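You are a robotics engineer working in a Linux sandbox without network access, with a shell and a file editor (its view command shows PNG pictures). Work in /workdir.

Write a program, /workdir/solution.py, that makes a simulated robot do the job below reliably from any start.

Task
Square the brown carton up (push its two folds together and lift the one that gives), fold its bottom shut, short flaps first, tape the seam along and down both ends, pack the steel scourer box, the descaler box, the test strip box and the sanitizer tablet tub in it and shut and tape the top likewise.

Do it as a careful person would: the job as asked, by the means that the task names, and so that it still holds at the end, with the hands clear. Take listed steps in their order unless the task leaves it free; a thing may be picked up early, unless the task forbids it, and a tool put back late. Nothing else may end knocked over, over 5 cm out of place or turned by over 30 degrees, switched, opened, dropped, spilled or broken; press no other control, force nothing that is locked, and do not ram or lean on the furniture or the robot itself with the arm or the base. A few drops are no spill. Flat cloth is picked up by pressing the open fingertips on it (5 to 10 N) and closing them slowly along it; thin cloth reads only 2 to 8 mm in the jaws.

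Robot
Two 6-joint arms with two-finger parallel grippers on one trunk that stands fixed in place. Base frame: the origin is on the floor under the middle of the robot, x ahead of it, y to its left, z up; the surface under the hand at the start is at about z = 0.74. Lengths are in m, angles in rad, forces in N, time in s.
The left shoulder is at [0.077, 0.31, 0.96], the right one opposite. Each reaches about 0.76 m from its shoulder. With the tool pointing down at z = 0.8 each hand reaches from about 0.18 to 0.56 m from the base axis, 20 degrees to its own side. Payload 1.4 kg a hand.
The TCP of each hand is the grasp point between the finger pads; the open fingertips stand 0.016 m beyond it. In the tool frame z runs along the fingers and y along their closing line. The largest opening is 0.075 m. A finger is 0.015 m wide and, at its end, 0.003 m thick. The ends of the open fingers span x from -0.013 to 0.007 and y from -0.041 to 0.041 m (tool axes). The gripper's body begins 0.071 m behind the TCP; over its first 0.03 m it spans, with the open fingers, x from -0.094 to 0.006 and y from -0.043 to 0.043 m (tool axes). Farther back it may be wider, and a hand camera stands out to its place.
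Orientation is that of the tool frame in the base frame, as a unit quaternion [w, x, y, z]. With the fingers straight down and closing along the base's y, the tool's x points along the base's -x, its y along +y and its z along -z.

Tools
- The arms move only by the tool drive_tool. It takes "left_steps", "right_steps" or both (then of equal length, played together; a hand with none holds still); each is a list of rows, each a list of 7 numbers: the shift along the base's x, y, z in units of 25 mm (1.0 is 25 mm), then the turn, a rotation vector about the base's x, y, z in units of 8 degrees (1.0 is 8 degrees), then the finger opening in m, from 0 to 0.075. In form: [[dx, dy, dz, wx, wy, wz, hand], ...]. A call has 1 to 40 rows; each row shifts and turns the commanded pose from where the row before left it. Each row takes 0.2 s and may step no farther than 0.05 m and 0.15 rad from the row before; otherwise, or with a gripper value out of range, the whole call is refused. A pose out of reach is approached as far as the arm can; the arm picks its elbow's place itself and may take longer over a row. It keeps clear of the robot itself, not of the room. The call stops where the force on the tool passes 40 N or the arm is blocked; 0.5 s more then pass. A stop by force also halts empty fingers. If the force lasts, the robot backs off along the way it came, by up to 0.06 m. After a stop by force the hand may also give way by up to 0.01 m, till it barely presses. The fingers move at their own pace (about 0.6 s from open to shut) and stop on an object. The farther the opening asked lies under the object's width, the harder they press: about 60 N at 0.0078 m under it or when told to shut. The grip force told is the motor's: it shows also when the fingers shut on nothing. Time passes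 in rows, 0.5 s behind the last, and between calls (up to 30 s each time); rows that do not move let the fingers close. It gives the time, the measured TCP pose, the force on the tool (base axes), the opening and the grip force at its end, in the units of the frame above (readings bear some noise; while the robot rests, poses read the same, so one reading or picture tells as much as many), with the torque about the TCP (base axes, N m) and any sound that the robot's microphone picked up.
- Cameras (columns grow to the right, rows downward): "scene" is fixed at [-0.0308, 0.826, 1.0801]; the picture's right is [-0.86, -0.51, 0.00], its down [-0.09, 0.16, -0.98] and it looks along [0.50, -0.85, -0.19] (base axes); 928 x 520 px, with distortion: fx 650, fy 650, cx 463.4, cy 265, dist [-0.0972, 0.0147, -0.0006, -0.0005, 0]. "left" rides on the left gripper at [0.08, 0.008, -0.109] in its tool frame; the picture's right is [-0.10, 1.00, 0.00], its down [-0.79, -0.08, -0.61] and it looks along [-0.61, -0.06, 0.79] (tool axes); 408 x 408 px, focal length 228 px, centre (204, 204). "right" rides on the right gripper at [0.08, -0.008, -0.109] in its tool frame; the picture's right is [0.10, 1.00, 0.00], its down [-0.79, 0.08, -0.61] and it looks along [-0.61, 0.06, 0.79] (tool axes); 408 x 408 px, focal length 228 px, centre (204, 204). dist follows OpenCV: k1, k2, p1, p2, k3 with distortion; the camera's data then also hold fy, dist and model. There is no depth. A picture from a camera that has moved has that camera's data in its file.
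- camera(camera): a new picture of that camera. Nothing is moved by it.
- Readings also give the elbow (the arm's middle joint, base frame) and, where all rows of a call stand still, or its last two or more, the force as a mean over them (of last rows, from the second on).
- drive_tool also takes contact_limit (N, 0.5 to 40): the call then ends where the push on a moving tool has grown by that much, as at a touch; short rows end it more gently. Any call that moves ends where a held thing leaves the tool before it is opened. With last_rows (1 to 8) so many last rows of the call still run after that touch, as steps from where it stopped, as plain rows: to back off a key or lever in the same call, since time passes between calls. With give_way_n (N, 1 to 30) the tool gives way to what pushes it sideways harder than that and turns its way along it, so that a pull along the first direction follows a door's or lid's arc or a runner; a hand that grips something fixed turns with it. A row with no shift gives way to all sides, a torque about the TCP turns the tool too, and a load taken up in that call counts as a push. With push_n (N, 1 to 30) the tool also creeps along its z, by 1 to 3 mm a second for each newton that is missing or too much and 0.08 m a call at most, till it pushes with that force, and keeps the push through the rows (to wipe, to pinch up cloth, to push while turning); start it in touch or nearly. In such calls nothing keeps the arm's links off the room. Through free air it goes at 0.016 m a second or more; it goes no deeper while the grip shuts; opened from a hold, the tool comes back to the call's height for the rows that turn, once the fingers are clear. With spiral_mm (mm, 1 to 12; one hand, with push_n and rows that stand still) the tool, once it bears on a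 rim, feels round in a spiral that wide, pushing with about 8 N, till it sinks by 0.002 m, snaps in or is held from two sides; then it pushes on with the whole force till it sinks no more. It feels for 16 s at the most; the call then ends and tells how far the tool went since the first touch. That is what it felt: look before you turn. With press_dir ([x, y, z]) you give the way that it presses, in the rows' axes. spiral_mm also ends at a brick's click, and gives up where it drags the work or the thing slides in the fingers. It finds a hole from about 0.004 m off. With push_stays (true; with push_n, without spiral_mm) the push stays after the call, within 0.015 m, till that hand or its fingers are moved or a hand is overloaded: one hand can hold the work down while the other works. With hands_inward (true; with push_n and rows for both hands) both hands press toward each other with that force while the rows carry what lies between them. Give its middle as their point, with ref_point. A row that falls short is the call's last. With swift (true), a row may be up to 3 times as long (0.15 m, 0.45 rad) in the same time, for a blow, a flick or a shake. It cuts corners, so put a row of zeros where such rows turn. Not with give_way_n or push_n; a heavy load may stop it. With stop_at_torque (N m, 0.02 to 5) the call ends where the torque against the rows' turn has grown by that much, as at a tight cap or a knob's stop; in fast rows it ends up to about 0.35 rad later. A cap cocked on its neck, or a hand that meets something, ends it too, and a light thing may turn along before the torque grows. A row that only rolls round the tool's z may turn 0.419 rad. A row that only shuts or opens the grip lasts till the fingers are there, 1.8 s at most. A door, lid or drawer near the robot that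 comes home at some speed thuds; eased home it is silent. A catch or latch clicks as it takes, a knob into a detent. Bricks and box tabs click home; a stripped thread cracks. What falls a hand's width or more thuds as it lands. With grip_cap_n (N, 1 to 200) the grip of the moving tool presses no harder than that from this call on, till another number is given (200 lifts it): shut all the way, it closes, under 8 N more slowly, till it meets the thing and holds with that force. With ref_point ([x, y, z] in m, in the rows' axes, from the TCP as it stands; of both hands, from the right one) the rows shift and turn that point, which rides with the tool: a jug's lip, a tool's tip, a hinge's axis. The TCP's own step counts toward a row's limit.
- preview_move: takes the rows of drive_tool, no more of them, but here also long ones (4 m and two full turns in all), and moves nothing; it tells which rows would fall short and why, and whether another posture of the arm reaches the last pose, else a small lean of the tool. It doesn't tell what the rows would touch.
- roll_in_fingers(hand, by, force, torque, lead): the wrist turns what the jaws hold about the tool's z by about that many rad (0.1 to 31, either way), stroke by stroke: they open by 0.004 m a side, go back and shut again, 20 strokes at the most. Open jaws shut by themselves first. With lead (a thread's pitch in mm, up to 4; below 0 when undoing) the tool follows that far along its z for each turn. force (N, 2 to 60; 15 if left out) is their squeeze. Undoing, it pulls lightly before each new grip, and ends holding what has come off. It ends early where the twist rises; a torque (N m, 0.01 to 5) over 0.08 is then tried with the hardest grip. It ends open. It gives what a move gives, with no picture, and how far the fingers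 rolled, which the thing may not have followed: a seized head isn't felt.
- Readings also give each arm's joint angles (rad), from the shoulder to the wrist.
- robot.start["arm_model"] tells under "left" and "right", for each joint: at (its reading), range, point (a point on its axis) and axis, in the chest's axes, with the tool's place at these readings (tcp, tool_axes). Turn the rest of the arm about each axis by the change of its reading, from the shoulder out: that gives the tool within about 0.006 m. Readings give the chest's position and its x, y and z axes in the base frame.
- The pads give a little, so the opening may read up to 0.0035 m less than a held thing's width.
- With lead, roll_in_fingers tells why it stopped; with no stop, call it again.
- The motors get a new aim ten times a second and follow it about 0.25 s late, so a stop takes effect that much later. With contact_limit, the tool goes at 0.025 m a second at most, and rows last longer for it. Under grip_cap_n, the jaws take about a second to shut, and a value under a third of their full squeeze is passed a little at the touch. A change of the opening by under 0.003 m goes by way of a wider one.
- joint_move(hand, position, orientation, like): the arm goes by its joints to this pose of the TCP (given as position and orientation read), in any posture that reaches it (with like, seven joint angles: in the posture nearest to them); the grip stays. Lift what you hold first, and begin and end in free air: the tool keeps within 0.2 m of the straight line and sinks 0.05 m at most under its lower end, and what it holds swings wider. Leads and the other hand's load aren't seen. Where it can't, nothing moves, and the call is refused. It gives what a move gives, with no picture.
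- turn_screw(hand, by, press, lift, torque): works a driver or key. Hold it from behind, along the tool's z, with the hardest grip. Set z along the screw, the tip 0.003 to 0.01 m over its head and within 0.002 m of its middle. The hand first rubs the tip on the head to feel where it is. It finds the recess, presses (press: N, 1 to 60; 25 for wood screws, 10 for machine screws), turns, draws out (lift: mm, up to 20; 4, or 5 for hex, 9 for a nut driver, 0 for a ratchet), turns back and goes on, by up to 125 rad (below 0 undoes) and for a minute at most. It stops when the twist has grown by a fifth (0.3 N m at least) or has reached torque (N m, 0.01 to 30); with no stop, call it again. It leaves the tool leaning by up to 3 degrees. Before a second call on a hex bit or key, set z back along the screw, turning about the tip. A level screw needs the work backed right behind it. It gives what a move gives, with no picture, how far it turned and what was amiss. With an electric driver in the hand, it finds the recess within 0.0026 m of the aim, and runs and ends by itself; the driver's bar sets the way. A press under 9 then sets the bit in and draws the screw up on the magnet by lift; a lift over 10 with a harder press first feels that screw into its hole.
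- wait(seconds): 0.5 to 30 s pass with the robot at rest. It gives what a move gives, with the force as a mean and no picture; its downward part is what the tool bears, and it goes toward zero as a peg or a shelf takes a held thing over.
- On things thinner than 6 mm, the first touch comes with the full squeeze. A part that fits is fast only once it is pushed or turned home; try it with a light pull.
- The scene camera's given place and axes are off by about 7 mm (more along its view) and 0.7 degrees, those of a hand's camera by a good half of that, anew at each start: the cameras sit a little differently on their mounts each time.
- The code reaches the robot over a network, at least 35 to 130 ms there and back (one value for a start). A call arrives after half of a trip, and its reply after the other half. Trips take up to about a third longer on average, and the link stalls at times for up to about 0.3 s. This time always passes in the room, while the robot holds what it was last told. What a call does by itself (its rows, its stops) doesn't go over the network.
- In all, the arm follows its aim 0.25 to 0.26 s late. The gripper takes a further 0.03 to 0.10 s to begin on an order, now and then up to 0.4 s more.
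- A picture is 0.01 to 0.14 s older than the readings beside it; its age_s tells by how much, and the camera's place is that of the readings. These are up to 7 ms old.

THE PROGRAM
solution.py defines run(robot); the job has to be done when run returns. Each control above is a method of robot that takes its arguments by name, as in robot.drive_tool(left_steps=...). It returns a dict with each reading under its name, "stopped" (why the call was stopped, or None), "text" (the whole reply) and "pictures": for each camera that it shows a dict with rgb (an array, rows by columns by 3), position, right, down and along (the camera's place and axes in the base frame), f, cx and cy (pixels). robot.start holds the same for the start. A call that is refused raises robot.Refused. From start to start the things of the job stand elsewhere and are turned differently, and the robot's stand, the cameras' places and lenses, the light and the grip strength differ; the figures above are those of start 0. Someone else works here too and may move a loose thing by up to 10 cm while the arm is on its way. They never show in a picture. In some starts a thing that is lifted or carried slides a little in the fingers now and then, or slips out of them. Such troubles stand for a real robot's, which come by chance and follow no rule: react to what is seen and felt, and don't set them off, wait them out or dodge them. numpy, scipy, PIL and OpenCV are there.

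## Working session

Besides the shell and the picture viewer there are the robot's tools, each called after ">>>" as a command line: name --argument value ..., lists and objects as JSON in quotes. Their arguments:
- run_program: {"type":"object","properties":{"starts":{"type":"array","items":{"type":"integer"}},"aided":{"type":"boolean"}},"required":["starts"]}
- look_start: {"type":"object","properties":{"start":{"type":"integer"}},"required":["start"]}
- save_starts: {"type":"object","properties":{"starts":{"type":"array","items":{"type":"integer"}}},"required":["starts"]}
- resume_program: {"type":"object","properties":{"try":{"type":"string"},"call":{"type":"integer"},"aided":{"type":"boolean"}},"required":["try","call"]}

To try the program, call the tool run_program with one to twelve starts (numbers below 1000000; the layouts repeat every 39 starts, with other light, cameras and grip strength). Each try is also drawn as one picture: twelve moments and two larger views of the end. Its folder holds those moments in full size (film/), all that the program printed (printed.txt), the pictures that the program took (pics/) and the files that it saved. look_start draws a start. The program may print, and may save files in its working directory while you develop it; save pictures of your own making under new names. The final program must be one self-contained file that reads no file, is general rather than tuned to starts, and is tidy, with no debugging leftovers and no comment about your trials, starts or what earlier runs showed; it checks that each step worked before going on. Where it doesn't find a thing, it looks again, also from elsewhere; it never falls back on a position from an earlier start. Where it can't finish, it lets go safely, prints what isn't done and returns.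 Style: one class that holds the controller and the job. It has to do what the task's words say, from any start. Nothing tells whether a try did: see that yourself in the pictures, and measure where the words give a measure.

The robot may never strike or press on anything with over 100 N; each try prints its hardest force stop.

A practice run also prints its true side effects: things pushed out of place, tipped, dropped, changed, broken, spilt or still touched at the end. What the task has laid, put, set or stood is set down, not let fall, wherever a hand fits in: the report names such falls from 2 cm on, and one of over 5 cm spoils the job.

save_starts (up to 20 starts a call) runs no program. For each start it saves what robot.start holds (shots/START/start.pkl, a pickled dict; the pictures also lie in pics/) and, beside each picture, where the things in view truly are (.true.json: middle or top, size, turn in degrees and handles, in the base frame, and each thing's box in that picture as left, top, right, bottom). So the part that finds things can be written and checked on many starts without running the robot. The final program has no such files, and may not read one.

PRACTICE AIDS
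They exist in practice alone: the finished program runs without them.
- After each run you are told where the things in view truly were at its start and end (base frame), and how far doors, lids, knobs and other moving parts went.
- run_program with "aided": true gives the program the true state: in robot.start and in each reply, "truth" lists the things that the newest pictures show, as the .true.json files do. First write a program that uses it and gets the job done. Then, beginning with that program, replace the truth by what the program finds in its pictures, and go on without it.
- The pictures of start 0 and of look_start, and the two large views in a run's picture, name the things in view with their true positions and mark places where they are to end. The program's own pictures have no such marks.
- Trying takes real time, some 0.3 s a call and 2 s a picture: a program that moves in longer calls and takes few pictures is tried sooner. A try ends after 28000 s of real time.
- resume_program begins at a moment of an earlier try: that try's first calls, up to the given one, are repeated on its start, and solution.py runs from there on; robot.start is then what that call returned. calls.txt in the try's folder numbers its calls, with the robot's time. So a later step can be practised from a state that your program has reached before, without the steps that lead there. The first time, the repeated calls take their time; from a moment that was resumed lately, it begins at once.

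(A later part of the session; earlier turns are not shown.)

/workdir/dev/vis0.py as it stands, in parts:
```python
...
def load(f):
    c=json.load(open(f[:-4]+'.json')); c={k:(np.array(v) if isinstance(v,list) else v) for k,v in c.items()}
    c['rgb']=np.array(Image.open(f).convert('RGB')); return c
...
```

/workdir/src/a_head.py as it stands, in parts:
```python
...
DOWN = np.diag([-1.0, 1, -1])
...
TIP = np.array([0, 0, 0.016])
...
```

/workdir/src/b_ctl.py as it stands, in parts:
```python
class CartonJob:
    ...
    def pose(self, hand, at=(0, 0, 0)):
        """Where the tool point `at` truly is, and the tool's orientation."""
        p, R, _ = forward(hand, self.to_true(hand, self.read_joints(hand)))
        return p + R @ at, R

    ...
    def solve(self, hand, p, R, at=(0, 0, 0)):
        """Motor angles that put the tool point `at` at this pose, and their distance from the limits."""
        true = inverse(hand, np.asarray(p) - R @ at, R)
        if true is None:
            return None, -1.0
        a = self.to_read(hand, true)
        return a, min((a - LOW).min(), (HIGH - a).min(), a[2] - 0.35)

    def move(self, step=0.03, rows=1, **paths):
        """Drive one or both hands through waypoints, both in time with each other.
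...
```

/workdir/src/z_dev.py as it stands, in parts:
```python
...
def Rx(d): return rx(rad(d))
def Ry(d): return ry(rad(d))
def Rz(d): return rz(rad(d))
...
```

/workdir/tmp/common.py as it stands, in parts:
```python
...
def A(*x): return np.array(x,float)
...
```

```bash
cd /workdir; ls; ls src tmp dev; cat b.sh; cat tmp/common.py
```

```text
__pycache__
b.sh
dev
last.sh
mk.sh
mont.py
pics
runs
shots
solution.py
src
start0
tmp
dev:
bot0.py
bot1.py
core0.py
kin.py
sil.py
truecam.py
vis0.py

src:
a_head.py
b_ctl.py
z_dev.py

tmp:
a.png
b.png
cal.pkl
cal.py
cal2.py
cal3.py
common.py
k.py
k2.py
lay.pkl
s1.py
s2.py
s3.py
sc0.png
sc1.png
tab.py
tab2.py
#!/bin/bash
# ./b.sh <<E (RESUME=..., def script(j)) E  -> solution.py
cat src/[a-y]_*.py src/z_dev.py - > solution.py; python3 -m py_compile solution.py
def cal8(j):
    j.errors['left'][:12]=rad([.5,.6,.4,-.8,-1.2,.3,.06,-.05,-.09,.14,.02,-.03])
    j.errors['right'][:12]=rad([-1.1,2.5,-3.3,4.1,2.1,-1.8,-1.27,-2.63,-1.37,-1.68,-.1,.1])
def A(*x): return np.array(x,float)
ROLL=A(.028,.0075,0); ROLLER=A(.1405,-.05,0)
```

```bash
cd /workdir; cat src/a_head.py src/b_ctl.py src/z_dev.py
```

```text
import itertools

import cv2
import numpy as np
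from scipy.ndimage import map_coordinates
from scipy.optimize import least_squares
from scipy.spatial.transform import Rotation

SIDE = {'left': 1, 'right': -1}
TABLE = 0.74
UP = np.array([0, 0, 1.0])
DOWN = np.diag([-1.0, 1, -1])

# Arm: link frames, joint limits, joint stiffness (N m / rad) and the lag that friction causes (rad).
FLANGE = np.array([[0, 0, 1], [0, 1, 0], [-1, 0, 0.0]])
WRIST_TO_TCP = np.array([0.044, 0, 0.1663])
LOW = np.array([-2.5, -1.536, 0.035, -1.536, -1.536, -2.059])
HIGH = np.array([2.5, 2.059, 3.054, 1.536, 1.536, 2.059])
MIDDLE = np.array([0, 0.2, 1.7, 1.0, 0, 0])
STIFFNESS = np.array([80, 80, 80, 10, 10, 10.0])
LAG = np.radians([0.3, 0.9, 0.9, 1.4, 0.3, 1.0])
OPEN = 0.075
TIP = np.array([0, 0, 0.016])

# Carton: outer length, width and wall height, flap length, board thickness.
LENGTH, WIDTH, HEIGHT, FLAP, BOARD = 0.24, 0.17, 0.111, 0.086, 0.0035


def turn(vector):
    return Rotation.from_rotvec(np.asarray(vector, float)).as_matrix()


def turn_vector(matrix):
    return Rotation.from_matrix(matrix).as_rotvec()


def rx(a):
    c, s = np.cos(a), np.sin(a)
    return np.array([[1, 0, 0], [0, c, -s], [0, s, c]])


def ry(a):
    c, s = np.cos(a), np.sin(a)
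    return np.array([[c, 0, s], [0, 1, 0], [-s, 0, c]])


def rz(a):
    c, s = np.cos(a), np.sin(a)
    return np.array([[c, -s, 0], [s, c, 0], [0, 0, 1]])


def rad(degrees):
    return np.radians(degrees)


def unit(v):
    return np.asarray(v, float) / np.linalg.norm(v)


def heading(a):
    return np.array([np.cos(a), np.sin(a), 0])


def frame(z, x):
    """The orientation with this z axis whose x axis is nearest to the given one."""
    z = unit(z)
    x = unit(x - z * (z @ x))
    return np.c_[x, np.cross(z, x), z]


def arm_base(hand):
    return np.array([0.06, 0.3 * SIDE[hand], 0.96])


def forward(hand, a):
    """TCP position, tool orientation and the shoulder, elbow and two wrist points."""
    R = rz(a[0])
    shoulder = arm_base(hand) + 0.02 * R[:, 0]
    R = R @ ry(a[1])
    elbow = shoulder + 0.264 * R[:, 2]
    R = R @ ry(a[2] - np.pi / 2)
    pitch = elbow + R @ [0.245, 0, 0.06]
    R = R @ ry(a[3])
    wrist = pitch + 0.074 * R[:, 0]
    R = R @ rz(a[4]) @ rx(a[5]) @ FLANGE
    return wrist + R @ WRIST_TO_TCP, R, (shoulder, elbow, pitch, wrist)


def inverse(hand, p, R):
    """Joint angles for a TCP pose, or None if it is too far away."""
    wrist = p - R @ WRIST_TO_TCP - arm_base(hand)
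    yaw = np.arctan2(wrist[1], wrist[0])
    M = rz(-yaw) @ R @ FLANGE.T
    pitch = np.arctan2(-M[2, 0], M[0, 0])
    pitch += 2 * np.pi * (pitch < -np.pi / 2)
    r = np.hypot(*wrist[:2]) - 0.02 - 0.074 * np.cos(pitch)
    z = wrist[2] + 0.074 * np.sin(pitch)
    upper, fore = 0.264, np.hypot(0.245, 0.06)
    c = (r * r + z * z - upper ** 2 - fore ** 2) / (2 * upper * fore)
    if abs(c) > 1:
        return None
    bend = np.arccos(c)
    shoulder = np.arctan2(r, z) - np.arctan2(fore * np.sin(bend), upper + fore * np.cos(bend))
    elbow = bend + np.arctan2(0.06, 0.245)
    return np.array([yaw, shoulder, elbow, pitch - shoulder - elbow + np.pi / 2,
                     np.arcsin(np.clip(M[1, 0], -1, 1)), np.arctan2(-M[1, 2], M[1, 1])])


def jacobian(hand, a, at):
    """Velocity and turn rate of the tool point `at` for each joint."""
    p, R, (shoulder, elbow, pitch, wrist) = forward(hand, a)
    side = rz(a[0])[:, 1]
    swing = rz(a[0]) @ ry(a[1] + a[2] + a[3] - np.pi / 2)[:, 2]
    axes = np.array([UP, side, side, side, swing, R[:, 2]])
    pivots = np.array([arm_base(hand), shoulder, elbow, pitch, wrist, wrist])
    return np.c_[np.cross(axes, p + R @ at - pivots), axes].T


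class Failed(Exception):
    """A step of the job did not work."""


class CartonJob:
    """Controller of both arms, perception and the steps of the job."""

    def __init__(self, robot):
        self.robot = robot
        self.reply = robot.start
        self.errors = {h: np.zeros(18) for h in SIDE}
        self.opening = {h: OPEN for h in SIDE}
        self.payload = {h: (0.0, np.zeros(3)) for h in SIDE}
        self.command, self.aim, self.lag, self.trim, self.wrench = {}, {}, {}, {}, {}
        for hand in SIDE:
            self.forget_command(hand)

    # ------------------------------------------------------------------ arm control

    def read_joints(self, hand):
        q, s = self.reply[hand + '_joint angles'], -SIDE[hand]
        return np.array([s * q[0], q[1], q[3], q[4], -s * (q[5] - np.pi / 2), s * q[6]])

    def to_true(self, hand, read, errors=None):
        e = self.errors[hand] if errors is None else errors
        return read + e[:6] + e[6:12] * (read - MIDDLE)

    def to_read(self, hand, true):
        e = self.errors[hand]
        return (true - e[:6] + e[6:12] * MIDDLE) / (1 + e[6:12])

    def pose(self, hand, at=(0, 0, 0)):
        """Where the tool point `at` truly is, and the tool's orientation."""
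        p, R, _ = forward(hand, self.to_true(hand, self.read_joints(hand)))
        return p + R @ at, R

    def aimed(self, hand, at=(0, 0, 0)):
        p, R, _ = forward(hand, self.to_true(hand, self.aim[hand]))
        return p + R @ at, R

    def forget_command(self, hand):
        """After a stop the robot's command is where the hand stands."""
        w, x, y, z = self.reply[hand + '_orientation']
        self.command[hand] = np.array(self.reply[hand + '_position']), Rotation.from_quat([x, y, z, w]).as_matrix()
        self.aim[hand] = self.read_joints(hand)
        self.lag[hand], self.trim[hand], self.wrench[hand] = np.zeros(6), np.zeros(6), np.zeros(6)

    def solve(self, hand, p, R, at=(0, 0, 0)):
        """Motor angles that put the tool point `at` at this pose, and their distance from the limits."""
        true = inverse(hand, np.asarray(p) - R @ at, R)
        if true is None:
            return None, -1.0
        a = self.to_read(hand, true)
        return a, min((a - LOW).min(), (HIGH - a).min(), a[2] - 0.35)

    def move(self, step=0.03, rows=1, **paths):
        """Drive one or both hands through waypoints, both in time with each other.

        A waypoint is a dict with any of p (place of the tool point `at`), R, w (opening) and F (force
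        to exert there), or with q for motor angles; what is left out stays as it is.
        """
        paths = {h: path if isinstance(path, list) else [path] for h, path in paths.items()}
        now = {h: (self.aim[h], self.opening[h], self.wrench[h]) for h in paths}
        samples = {h: [] for h in paths}
        for k in range(max(map(len, paths.values()))):
            legs = {h: self.leg(h, now[h], path[k] if k < len(path) else {}, step) for h, path in paths.items()}
            count = max(rows, *(n for n, _ in legs.values()))
            for h, (_, along) in legs.items():
                samples[h] += [along((i + 1) / count) for i in range(count)]
                now[h] = samples[h][-1]
        return self.play(samples)

    def leg(self, hand, start, to, step):
        """The number of rows that one leg of a path needs, and its state as a function of progress."""
        a0, opening, wrench0 = start
        at = np.asarray(to.get('at', (0, 0, 0)), float)
        p0, R0, _ = forward(hand, self.to_true(hand, a0))
        p0 = p0 + R0 @ at
        p1, R1 = np.asarray(to.get('p', p0), float), to.get('R', R0)
        spin = turn_vector(R1 @ R0.T)
        wrench1 = wrench0
        if 'F' in to:
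            wrench1 = np.r_[to['F'], np.cross(R1 @ at, to['F'])]
        if 'q' in to:
            need = np.abs((to['q'] - a0) * [1.3, 1.3, 1.3, 1, 1, 0.8]).max() / min(0.1, 3 * step)
        else:
            need = max(np.linalg.norm(p1 - p0) / step, np.linalg.norm(spin) / min(0.1, 5 * step))

        def along(f):
            if 'q' in to:
                a = a0 + f * (to['q'] - a0)
            else:
                a, margin = self.solve(hand, p0 + f * (p1 - p0), turn(f * spin) @ R0, at)
                if margin < -0.03:
                    raise Failed(f'the {hand} arm cannot reach {np.round(p1, 3)}')
            return a, float(to.get('w', opening)), wrench0 + f * (wrench1 - wrench0)

        return int(np.ceil(need + np.linalg.norm(wrench1[:3] - wrench0[:3]) / 2.5 - 1e-6)), along

    def play(self, samples):
        """Send the samples as rows. The command leads by what friction, payload and pressing take."""
        rows = {h: [] for h in samples}
        for step in zip(*samples.values()):
            targets = {}
            for hand, (a, opening, wrench) in zip(samples, step):
                self.lag[hand] = np.clip(self.lag[hand] + 2 * (a - self.aim[hand]), -LAG, LAG)
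                self.aim[hand], self.opening[hand], self.wrench[hand] = a, opening, wrench
                weight, centre = self.payload[hand]
                torque = jacobian(hand, a, np.zeros(3)).T @ wrench + jacobian(hand, a, centre)[2] * weight
                lead = self.lag[hand] + self.trim[hand] + torque / STIFFNESS
                p, R, _ = forward(hand, np.clip(a + lead, LOW + 0.01, HIGH - 0.01))
                targets[hand] = p - self.command[hand][0], turn_vector(R @ self.command[hand][1].T)
                self.command[hand] = p, R
            parts = int(max(max(np.linalg.norm(d) / 0.049, np.linalg.norm(t) / 0.148) for d, t in targets.values())) + 1
            for hand, (d, t) in targets.items():
                rows[hand] += [[*(d / parts / 0.025).tolist(), *(t / parts / rad(8)).tolist(), self.opening[hand]]] * parts
        for k in range(0, max(map(len, rows.values())), 40):
            self.reply = self.robot.drive_tool(**{h + '_steps': r[k:k + 40] for h, r in rows.items()})
            if self.reply['stopped']:
                for hand in rows:
                    self.forget_command(hand)
                return False
        return True

    def settle(self, *hands):
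        """Take out what is left of the position error of hands that touch nothing."""
        for hand in hands:
            self.trim[hand] = np.clip(self.trim[hand] + self.aim[hand] - self.read_joints(hand), -0.06, 0.06)
        self.move(rows=2, **{hand: {} for hand in hands})


import pickle, os, sys, traceback
np.set_printoptions(precision=4, suppress=True, linewidth=200)
class Spy:
    def __init__(s, r, n): s.r = r; s.n = n; s.start = r.start; s.Refused = r.Refused; s.last = []
    def __getattr__(s, k):
        def f(**kw):
            o = getattr(s.r, k)(**kw); s.n += 1
            if k == 'camera': s.last.append(o)
            else:
                s.last = []
                extra = [l for l in o['text'].split('\n') if not l.startswith(('left_', 'right_', 't:', 'chest', 'stops so far', 'stopped in', 'left joints', 'right joints'))]
                if extra or o['stopped']: print('  >>', s.n, o['stopped'], extra)
            return o
        return f
class Dev(CartonJob):
    def ck(s, name):
        d = {k: v for k, v in s.__dict__.items() if k not in ('robot',)}
        pickle.dump((s.robot.n, d), open(f'ck_{name}.pkl', 'wb')); print('CK', name, s.robot.n)
    def snap(s, *cams, keys=()):
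        for c in cams: s.robot.camera(camera=c)
        print('  pic', s.robot.n, end=' ')
        T = s.things()
        print(*[f"{n}" + (str(t.get('centre')) if 'now' not in t else '') + ''.join(f' {t[k]}' for k in ('now', 'yaw', 'tilt') if k in t) + ';' for n, t in sorted(T.items()) if any(k in n + '$' for k in keys)])
        return T
    def things(s): return {t['name'].replace('brown carton', 'bc'): t for o in s.robot.last for t in o.get('truth', [])}
    def st(s, tag, *hands, at=(0, 0, 0)):
        for h in hands:
            p, R = s.pose(h, at); p1, R1 = s.aimed(h, at)
            print(tag, h[0], s.robot.n, np.round(p, 3), 'e', np.round((p - p1) * 1e3).astype(int), np.round(np.degrees(turn_vector(R @ R1.T)), 1), 'F', s.reply[h + '_wrist_force'], 'w', s.reply[h + '_width'])
def Rx(d): return rx(rad(d))
def Ry(d): return ry(rad(d))
def Rz(d): return rz(rad(d))
def run(robot):
    n = 0; d = None
    if RESUME: n, d = pickle.load(open('/workdir/runs/%s/ck_%s.pkl' % RESUME, 'rb'))
    j = Dev(Spy(robot, n))
    if d: j.__dict__.update(d); j.reply = robot.start if 'left_position' in robot.start else j.reply
    try: script(j)
    except Exception: print(traceback.format_exc()[-1200:])
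```

```bash
cd /workdir; ls runs; sed -n '/^RESUME/,$p' solution.py; ls runs/016_start8 runs/021_start8; cat runs/021_start8/printed.txt | head -80
```

```text
002_start1
004_start8
005_start8
006_start8
007_start3
008_start8
009_start8
010_start8
011_start8
012_start8
013_start8
014_start8
015_start8
016_start8
017_start3
017_start5
017_start8
018_start8
019_start8
020_start8
021_start8
RESUME=('018_start8','gunturned')
def script(j):
    OT=A(0,-.0375,.016); x=.375
    def L(lean): return Rx(-lean)@Ry(-22)@DOWN
    def pad(l): return (Rx(l)@Ry(-12)@DOWN,OPEN,OT)
    def cl(l): return (Rx(l)@Ry(-12)@DOWN,0,TIP)
    yA=-.045
    for name,(RR,w,at),ll,dz in (('pad20',pad(20),32,.003),('pad20',pad(20),32,0),('pad20',pad(20),15,.003),('pad20',pad(20),48,.003),('pad12',pad(12),32,0),('pad40',pad(40),32,.003),('c20',cl(20),32,0),('c45',cl(45),32,.003)):
        print(name,ll,dz,end=': ')
        j.move(right=dict(p=[x,yA-.43,.785],R=RR,w=w,at=at),left=dict(p=[x,yA+.014,.79],R=L(ll),w=0,at=TIP))
        j.move(right=dict(p=[x,yA-.43,.738],at=at),left=dict(p=[x,yA+.010,.74],at=TIP,F=[0,-2,-6]),step=.008)
        z0=j.pose('right',at)[0][2]+dz
        j.move(right=dict(p=[x,-.455,z0],at=at),left=dict(p=[x,-.045,.74],at=TIP,F=[0,-5,-6]),step=.005)
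        j.move(right=dict(F=[0,12,0],at=at),left=dict(F=[0,-13,-6],at=TIP)); z1=j.pose('right',at)[0][2]
        j.move(right=dict(p=[x,-.455,z0+.014],at=at),step=.005)
        print('z %.0f %.0f'%((z0-dz-.74)*1e3,(z1-z0+dz)*1e3),end=' ')
        for F in (16,20,24,28):
            ok=j.move(right=[dict(F=[0,F,0],at=at),{},{}],left=dict(F=[0,-min(F,24),-8],at=TIP))
            j.robot.camera(camera='right'); T=j.things(); print('%.0fN:%.1f'%(-j.reply['right_wrist_force'][1],180-T['bc back wall']['now']),end=' ')
            if T['bc back wall']['now']<175 or not ok: break
        print(np.round(j.pose('right',at)[0]-[0,0,z0-dz],3),np.round(j.pose('left',TIP)[0],3))
        j.move(right=dict(F=[0,2,0],at=at),left=dict(F=[0,-2,-4],at=TIP)); 
        j.move(right=[dict(p=[x,-.455,z0],at=at),dict(p=[x,-.475,z0],at=at,F=[0,0,0]),dict(p=[x,-.48,.785],at=at)],left=[{},{},dict(p=[x,-.03,.79],at=TIP,F=[0,0,0])],step=.012)
        j.robot.camera(camera='right'); yA=j.things()['bc back wall']['centre'][1]+.29
runs/016_start8:
calls.txt
film
film.png
hist.pkl
log.pkl
pics
printed.txt
solution.py

runs/021_start8:
calls.txt
film
film.png
pics
printed.txt
solution.py
pad20 32 0.003:   >> 27 stopped in row 5 (left hand): the force on the tool passed its limit at 40 N (the readings are from after the stop); the commanded pose is now the measured one []
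z 5 2 15N:2.0 19N:2.0 -2N:2.0 0N:2.0 [ 0.315 -0.298  0.063] [ 0.341 -0.12   0.799]
pad20 32 0: z 5 1 15N:2.0 20N:2.0 22N:2.0 26N:2.0 [ 0.375 -0.452  0.017] [ 0.373 -0.055  0.746]
pad20 15 0.003: z 6 1 13N:2.0 18N:2.0 21N:2.0 24N:9.2 [ 0.37  -0.431  0.02 ] [ 0.36  -0.034  0.74 ]
pad20 48 0.003:   >> 75 stopped in row 4 (left hand): the force on the tool passed its limit at 40 N (the readings are from after the stop); the commanded pose is now the measured one []
z 5 3 14N:2.0 17N:2.0 21N:2.0 24N:2.0 [ 0.365 -0.428  0.014] [ 0.356 -0.023  0.745]
pad12 32 0:   >> 91 stopped in row 9 (left hand): the force on the tool passed its limit at 40 N (the readings are from after the stop); the commanded pose is now the measured one []
z 4 5 1N:2.0 2N:2.0 2N:2.0 2N:2.0 [ 0.318 -0.305  0.04 ] [ 0.352 -0.101  0.803]
pad40 32 0.003:   >> 107 stopped in row 6 (left hand): the force on the tool passed its limit at 44 N (the readings are from after the stop); the commanded pose is now the measured one []
z 5 22 -2N:2.0 1N:2.0 0N:2.0 -1N:2.0 [ 0.346 -0.33   0.087] [ 0.342 -0.016  0.785]
c20 32 0:   >> 123 stopped in row 6 (left hand): the force on the tool passed its limit at 44 N (the readings are from after the stop); the commanded pose is now the measured one []
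z 4 14 -2N:2.0 -0N:2.0 0N:2.0 -0N:2.0 [ 0.33  -0.32   0.074] [0.34  0.012 0.782]
c45 32 0.003: z 4 4 16N:2.0 18N:2.0 22N:2.0 25N:2.0 [ 0.375 -0.457  0.015] [ 0.375 -0.055  0.746]
```

View /workdir/start0/pics/000_scene.png

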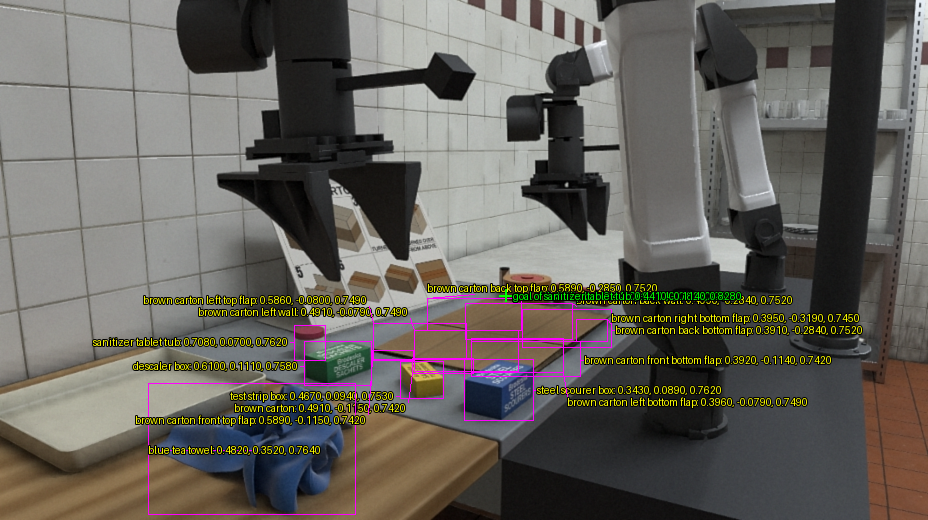

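```bash
cd /workdir; ls shots/8 shots/8/* | head -30; python3 - <<'E'
import json,glob
for f in glob.glob('shots/8/**/*right*.true.json',recursive=True)+glob.glob('shots/8/**/*scene*.true.json',recursive=True):
    d=json.load(open(f)); print(f)
    for t in (d if isinstance(d,list) else d.get('things',d)): print(t)
E
sed -n '/^def script/,$p;/^def run/,$p' runs/016_start8/solution.py | head -80
```

```text
shots/8/start.pkl

shots/8:
pics
start.pkl

shots/8/pics:
000_left.json
000_left.png
000_left.true.json
000_right.json
000_right.png
000_right.true.json
000_scene.json
000_scene.png
000_scene.true.json
shots/8/pics/000_right.true.json
{'name': 'brown carton', 'centre': [0.39, -0.165, 0.742], 'size': [0.24, 0.111, 0.004], 'yaw': -90.0, 'tilt': 0, 'foot_top_z': [0.74, 0.743]}
{'name': 'steel scourer box', 'centre': [0.263, 0.018, 0.762], 'size': [0.095, 0.055, 0.045], 'yaw': 106.0, 'tilt': 0, 'foot_top_z': [0.74, 0.785], 'box': [335, 44, 408, 107]}
{'name': 'brown carton inside', 'top': [0.34, -0.165, 0.828], 'size': [0.228, 0.158], 'yaw': -90.0}
{'name': 'descaler box', 'centre': [0.454, 0.034, 0.758], 'size': [0.09, 0.05, 0.036], 'yaw': -130.0, 'tilt': 0, 'foot_top_z': [0.74, 0.776], 'box': [304, 167, 360, 222]}
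{'name': 'test strip box', 'centre': [0.321, 0.119, 0.753], 'size': [0.075, 0.04, 0.026], 'yaw': -21.0, 'tilt': 0, 'foot_top_z': [0.74, 0.766], 'box': [384, 114, 408, 153]}
{'name': 'sanitizer tablet tub', 'centre': [0.557, 0.027, 0.762], 'size': [0.05, 0.05, 0.045], 'yaw': -147.0, 'tilt': 0, 'foot_top_z': [0.74, 0.785], 'box': [301, 222, 326, 247]}
{'name': 'brown carton front bottom flap', 'centre': [0.291, -0.165, 0.742], 'handles': [[0.256, -0.126, 0.742]], 'moves': 'turns', 'axis': [0.0, 1.0, 0.0], 'pivot': [0.334, -0.165, 0.742], 'now': 0.0, 'shut_open': [90.0, 0.0], 'box': [201, 39, 334, 110]}
{'name': 'brown carton left bottom flap', 'centre': [0.295, -0.13, 0.749], 'handles': [[0.26, -0.157, 0.75]], 'moves': 'turns', 'axis': [0.0, -1.0, 0.03], 'pivot': [0.338, -0.13, 0.749], 'now': 0.0, 'shut_open': [90.0, 0.0], 'box': [204, 43, 334, 125]}
{'name': 'brown carton back bottom flap', 'centre': [0.291, -0.335, 0.752], 'handles': [[0.256, -0.374, 0.752]], 'moves': 'turns', 'axis': [0.0, -1.0, 0.0], 'pivot': [0.334, -0.335, 0.752], 'now': 0.0, 'shut_open': [90.0, 0.0], 'box': [4, 11, 207, 111]}
{'name': 'brown carton left wall', 'centre': [0.39, -0.13, 0.749], 'moves': 'turns', 'axis': [-1.0, 0.0, 0.0], 'pivot': [0.39, -0.215, 0.75], 'now': 2.0, 'shut_open': [90.0, 0.0], 'box': [196, 113, 312, 183]}
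{'name': 'brown carton back wall', 'centre': [0.39, -0.335, 0.752], 'moves': 'turns', 'axis': [-1.0, 0.0, 0.0], 'pivot': [0.39, -0.455, 0.75], 'now': 178.0, 'shut_open': [90.0, 0.0], 'box': [26, 92, 204, 179]}
{'name': 'brown carton front top flap', 'centre': [0.489, -0.165, 0.742], 'handles': [[0.524, -0.165, 0.742]], 'moves': 'turns', 'axis': [0.0, -1.0, 0.0], 'pivot': [0.446, -0.165, 0.742], 'now': 0.0, 'shut_open': [90.0, 0.0], 'box': [191, 178, 198, 215]}
{'name': 'brown carton left top flap', 'centre': [0.485, -0.13, 0.749], 'handles': [[0.52, -0.13, 0.749]], 'moves': 'turns', 'axis': [0.0, 1.0, -0.03], 'pivot': [0.442, -0.13, 0.749], 'now': 0.0, 'shut_open': [90.0, 0.0], 'box': [194, 177, 288, 219]}
{'name': 'brown carton back top flap', 'centre': [0.489, -0.335, 0.752], 'handles': [[0.524, -0.335, 0.752]], 'moves': 'turns', 'axis': [0.0, 1.0, 0.0], 'pivot': [0.446, -0.335, 0.752], 'now': 0.0, 'shut_open': [90.0, 0.0], 'box': [52, 168, 194, 218]}
{'name': 'blue tea towel', 'centre': [0.382, 0.302, 0.764], 'corners': [[0.362, 0.2, 0.742], [0.499, 0.216, 0.745], [0.518, 0.381, 0.742], [0.284, 0.382, 0.741]], 'top_z': 0.84, 'own_corners': [[0.32, 0.398, 0.742], [0.338, 0.267, 0.741], [0.362, 0.2, 0.742], [0.518, 0.381, 0.742]], 'lies_open': 0.27, 'box': [400, 190, 408, 223]}
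{'name': 'red tape gun', 'centre': [0.399, -0.54, 0.769], 'size': [0.307, 0.125, 0.058], 'yaw': 0.0, 'tilt': 0, 'foot_top_z': [0.74, 0.798], 'handles': [[0.305, -0.557, 0.769]], 'box': [0, 124, 38, 204]}
shots/8/pics/000_scene.true.json
{'name': 'brown carton', 'centre': [0.39, -0.165, 0.742], 'size': [0.24, 0.111, 0.004], 'yaw': -90.0, 'tilt': 0, 'foot_top_z': [0.74, 0.743]}
{'name': 'steel scourer box', 'centre': [0.263, 0.018, 0.762], 'size': [0.095, 0.055, 0.045], 'yaw': 106.0, 'tilt': 0, 'foot_top_z': [0.74, 0.785], 'box': [409, 312, 460, 361]}
{'name': 'brown carton inside', 'top': [0.34, -0.165, 0.828], 'size': [0.228, 0.158], 'yaw': -90.0}
{'name': 'descaler box', 'centre': [0.454, 0.034, 0.758], 'size': [0.09, 0.05, 0.036], 'yaw': -130.0, 'tilt': 0, 'foot_top_z': [0.74, 0.776]}
{'name': 'test strip box', 'centre': [0.321, 0.119, 0.753], 'size': [0.075, 0.04, 0.026], 'yaw': -21.0, 'tilt': 0, 'foot_top_z': [0.74, 0.766], 'box': [374, 333, 395, 352]}
{'name': 'sanitizer tablet tub', 'centre': [0.557, 0.027, 0.762], 'size': [0.05, 0.05, 0.045], 'yaw': -147.0, 'tilt': 0, 'foot_top_z': [0.74, 0.785], 'box': [368, 213, 386, 237]}
{'name': 'brown carton front bottom flap', 'centre': [0.291, -0.165, 0.742], 'handles': [[0.256, -0.126, 0.742]], 'moves': 'turns', 'axis': [0.0, 1.0, 0.0], 'pivot': [0.334, -0.165, 0.742], 'now': 0.0, 'shut_open': [90.0, 0.0], 'box': [449, 267, 555, 331]}
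{'name': 'brown carton left bottom flap', 'centre': [0.295, -0.13, 0.749], 'handles': [[0.26, -0.157, 0.75]], 'moves': 'turns', 'axis': [0.0, -1.0, 0.03], 'pivot': [0.338, -0.13, 0.749], 'now': 0.0, 'shut_open': [90.0, 0.0], 'box': [448, 266, 529, 329]}
{'name': 'brown carton back bottom flap', 'centre': [0.291, -0.335, 0.752], 'handles': [[0.256, -0.374, 0.752]], 'moves': 'turns', 'axis': [0.0, -1.0, 0.0], 'pivot': [0.334, -0.335, 0.752], 'now': 0.0, 'shut_open': [90.0, 0.0], 'box': [515, 226, 619, 299]}
{'name': 'brown carton left wall', 'centre': [0.39, -0.13, 0.749], 'moves': 'turns', 'axis': [-1.0, 0.0, 0.0], 'pivot': [0.39, -0.215, 0.75], 'now': 2.0, 'shut_open': [90.0, 0.0], 'box': [427, 227, 513, 297]}
{'name': 'brown carton back wall', 'centre': [0.39, -0.335, 0.752], 'moves': 'turns', 'axis': [-1.0, 0.0, 0.0], 'pivot': [0.39, -0.455, 0.75], 'now': 178.0, 'shut_open': [90.0, 0.0], 'box': [492, 191, 602, 267]}
{'name': 'brown carton front top flap', 'centre': [0.489, -0.165, 0.742], 'handles': [[0.524, -0.165, 0.742]], 'moves': 'turns', 'axis': [0.0, -1.0, 0.0], 'pivot': [0.446, -0.165, 0.742], 'now': 0.0, 'shut_open': [90.0, 0.0], 'box': [420, 197, 493, 240]}
{'name': 'brown carton left top flap', 'centre': [0.485, -0.13, 0.749], 'handles': [[0.52, -0.13, 0.749]], 'moves': 'turns', 'axis': [0.0, 1.0, -0.03], 'pivot': [0.442, -0.13, 0.749], 'now': 0.0, 'shut_open': [90.0, 0.0], 'box': [420, 198, 492, 256]}
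{'name': 'brown carton back top flap', 'centre': [0.489, -0.335, 0.752], 'handles': [[0.524, -0.335, 0.752]], 'moves': 'turns', 'axis': [0.0, 1.0, 0.0], 'pivot': [0.446, -0.335, 0.752], 'now': 0.0, 'shut_open': [90.0, 0.0], 'box': [478, 189, 569, 225]}
{'name': 'blue tea towel', 'centre': [0.382, 0.302, 0.764], 'corners': [[0.362, 0.2, 0.742], [0.499, 0.216, 0.745], [0.518, 0.381, 0.742], [0.284, 0.382, 0.741]], 'top_z': 0.84, 'own_corners': [[0.32, 0.398, 0.742], [0.338, 0.267, 0.741], [0.362, 0.2, 0.742], [0.518, 0.381, 0.742]], 'lies_open': 0.27, 'box': [250, 281, 326, 398]}
{'name': 'red tape gun', 'centre': [0.399, -0.54, 0.769], 'size': [0.307, 0.125, 0.058], 'yaw': 0.0, 'tilt': 0, 'foot_top_z': [0.74, 0.798], 'handles': [[0.305, -0.557, 0.769]], 'box': [598, 123, 634, 177]}
def run(robot):
    b=Bot(robot)
    RL=Rx(-32)@Ry(-22)@DOWN; RR=Rx(20)@Ry(-12)@DOWN
    off=RR@np.array([0,-.0375,.016])
    def tip(y,z): return np.array([.355,y,z])-off
    def tl(y,z): return np.array([.355,y,z])-RL@[0,0,.016]
    b.go(right=(tip(-.475,.84),RR,.075),left=(tl(-.02,.88),RL,0),tag='-')
    b.go(right=(tip(-.475,.765),),left=(tl(-.034,.765),RL,0),tag='-')
    b.go(right=(tip(-.475,.745),),left=(tl(-.034,.74),RL,0,[0,-3,-10]),v=.01)
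    z0=(b.pose('right')[0]+b.pose('right')[1]@np.array([0,-.0375,.016]))[2]+.003
    b.go(right=(tip(-.448,z0),),v=.005,tag='-')
    for F in (8,16,26):
        b.go(right=(None,None,None,[0,F,0]),left=(None,None,0,[0,-min(20,F-4),-10]),tag='-')
    for th,F in ((4,26),(11,20),(22,13),(35,10),(50,8),(65,7),(80,6),(90,5),(100,5),(110,5)):
        a=np.radians(th); d=np.array([0,.24+.17*np.cos(a),-.17*np.sin(a)]); d/=np.linalg.norm(d)
        b.go(right=(tip(-.44+.17*(1-np.cos(a)),z0+.17*np.sin(a)-.006),None,None,F*d),left=(None,None,0,[0,-max(0,min(20,F-4)),-8]),v=.008,tag='-')
        b.go(right=(None,))
        b.snap('right'); b.truth('left wall','back wall')
    b.snap('left','scene')
    b.go(right=(tip(-.40,.93),None,None,[0,0,0]),v=.01); b.snap('right'); b.truth('left wall')
    b.go(right=(tip(-.46,.93),None,None,[0,0,0]),v=.01); b.snap('right'); b.truth('left wall')
    robot.wait(seconds=10); b.snap('right'); b.truth('left wall')
    b.save()
```

View /workdir/runs/016_start8/film.png

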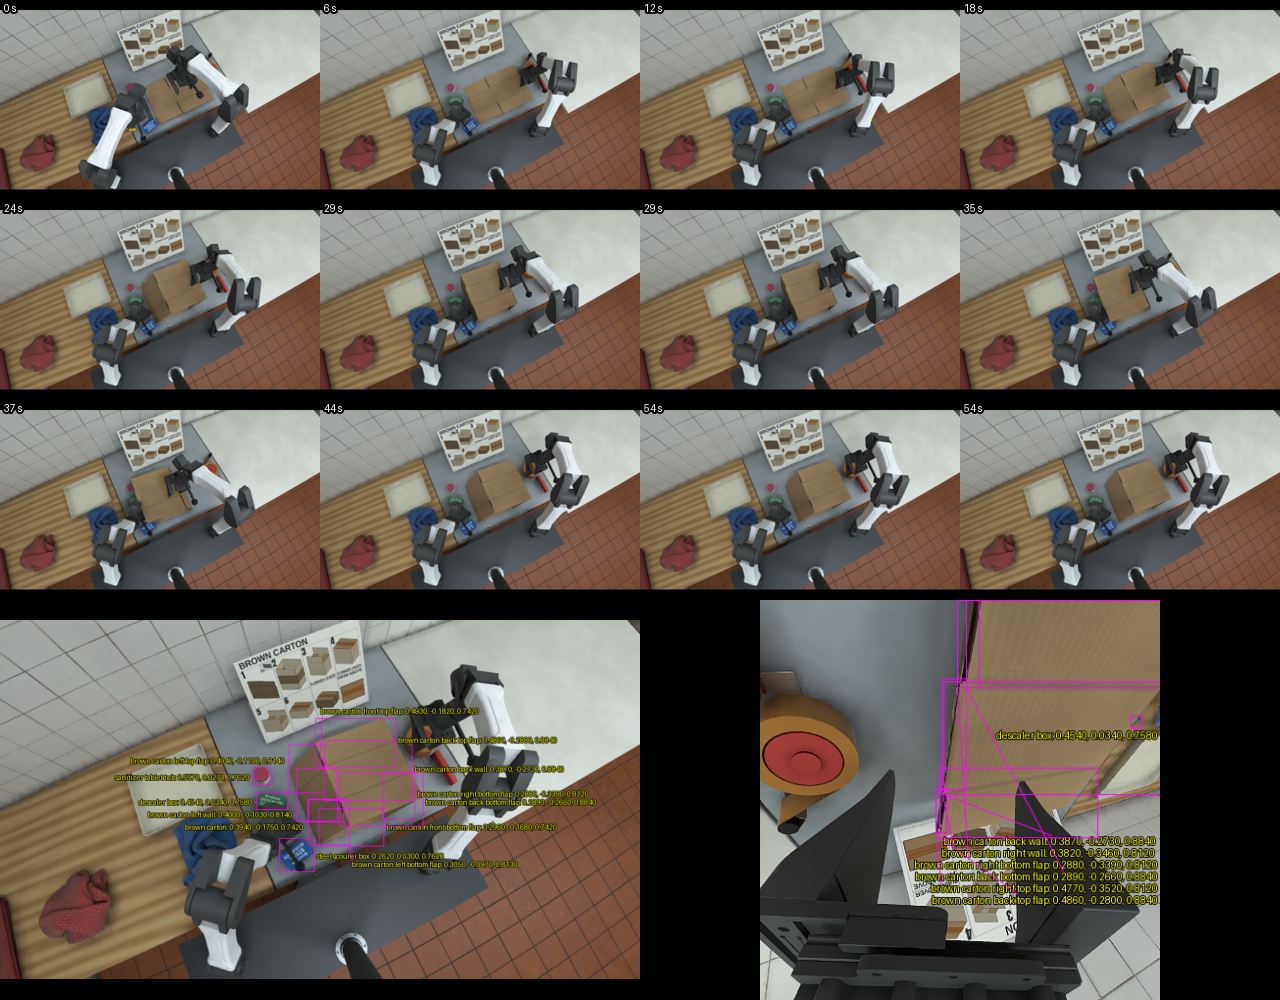

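```bash
cd /workdir; cat runs/021_start8/calls.txt | sed -n 24,32p; cat tmp/common.py - <<'E' | ./b.sh
RESUME=('018_start8','gunturned')
def script(j):
    P=A(.37,-.12,.7503)
    for w,at in ((0,TIP),):
      for a,b in ((0,0),(-15,0),(-30,0),(-45,0),(-60,0),(0,-15),(0,-30),(0,-45),(0,15),(0,30),(15,0),(30,0)):
        R=Rz(-50)@Rx(a)@Ry(b)@DOWN
        if j.solve('left',P,R,at)[1]<0: print(a,b,'no'); continue
        j.move(left=dict(p=P+[0,0,.025],R=R,w=w,at=at))
        j.move(left=dict(p=P+[0,0,-.004],at=at),step=.005)
        p,Rr=j.pose('left',at); f=j.reply['left_wrist_force']
        j.move(left=dict(F=[0,0,-5],at=at),step=.005)
        p2,Rr=j.pose('left',at)
        print(a,b,np.round((p-P)*1e3,1),f,np.round((p2-P)*1e3,1),j.reply['left_wrist_force'],np.round(Rr[2,:2],2))
        j.move(left=dict(p=P+[0,0,.025],at=at,F=[0,0,0]))
E
```

```text
24 34.3 s camera
25 36.5 s drive_tool
26 38.9 s drive_tool
27 40.8 s drive_tool
28 42.5 s drive_tool
29 43.9 s drive_tool
30 45.3 s drive_tool
31 45.3 s camera
32 46.7 s drive_tool
```

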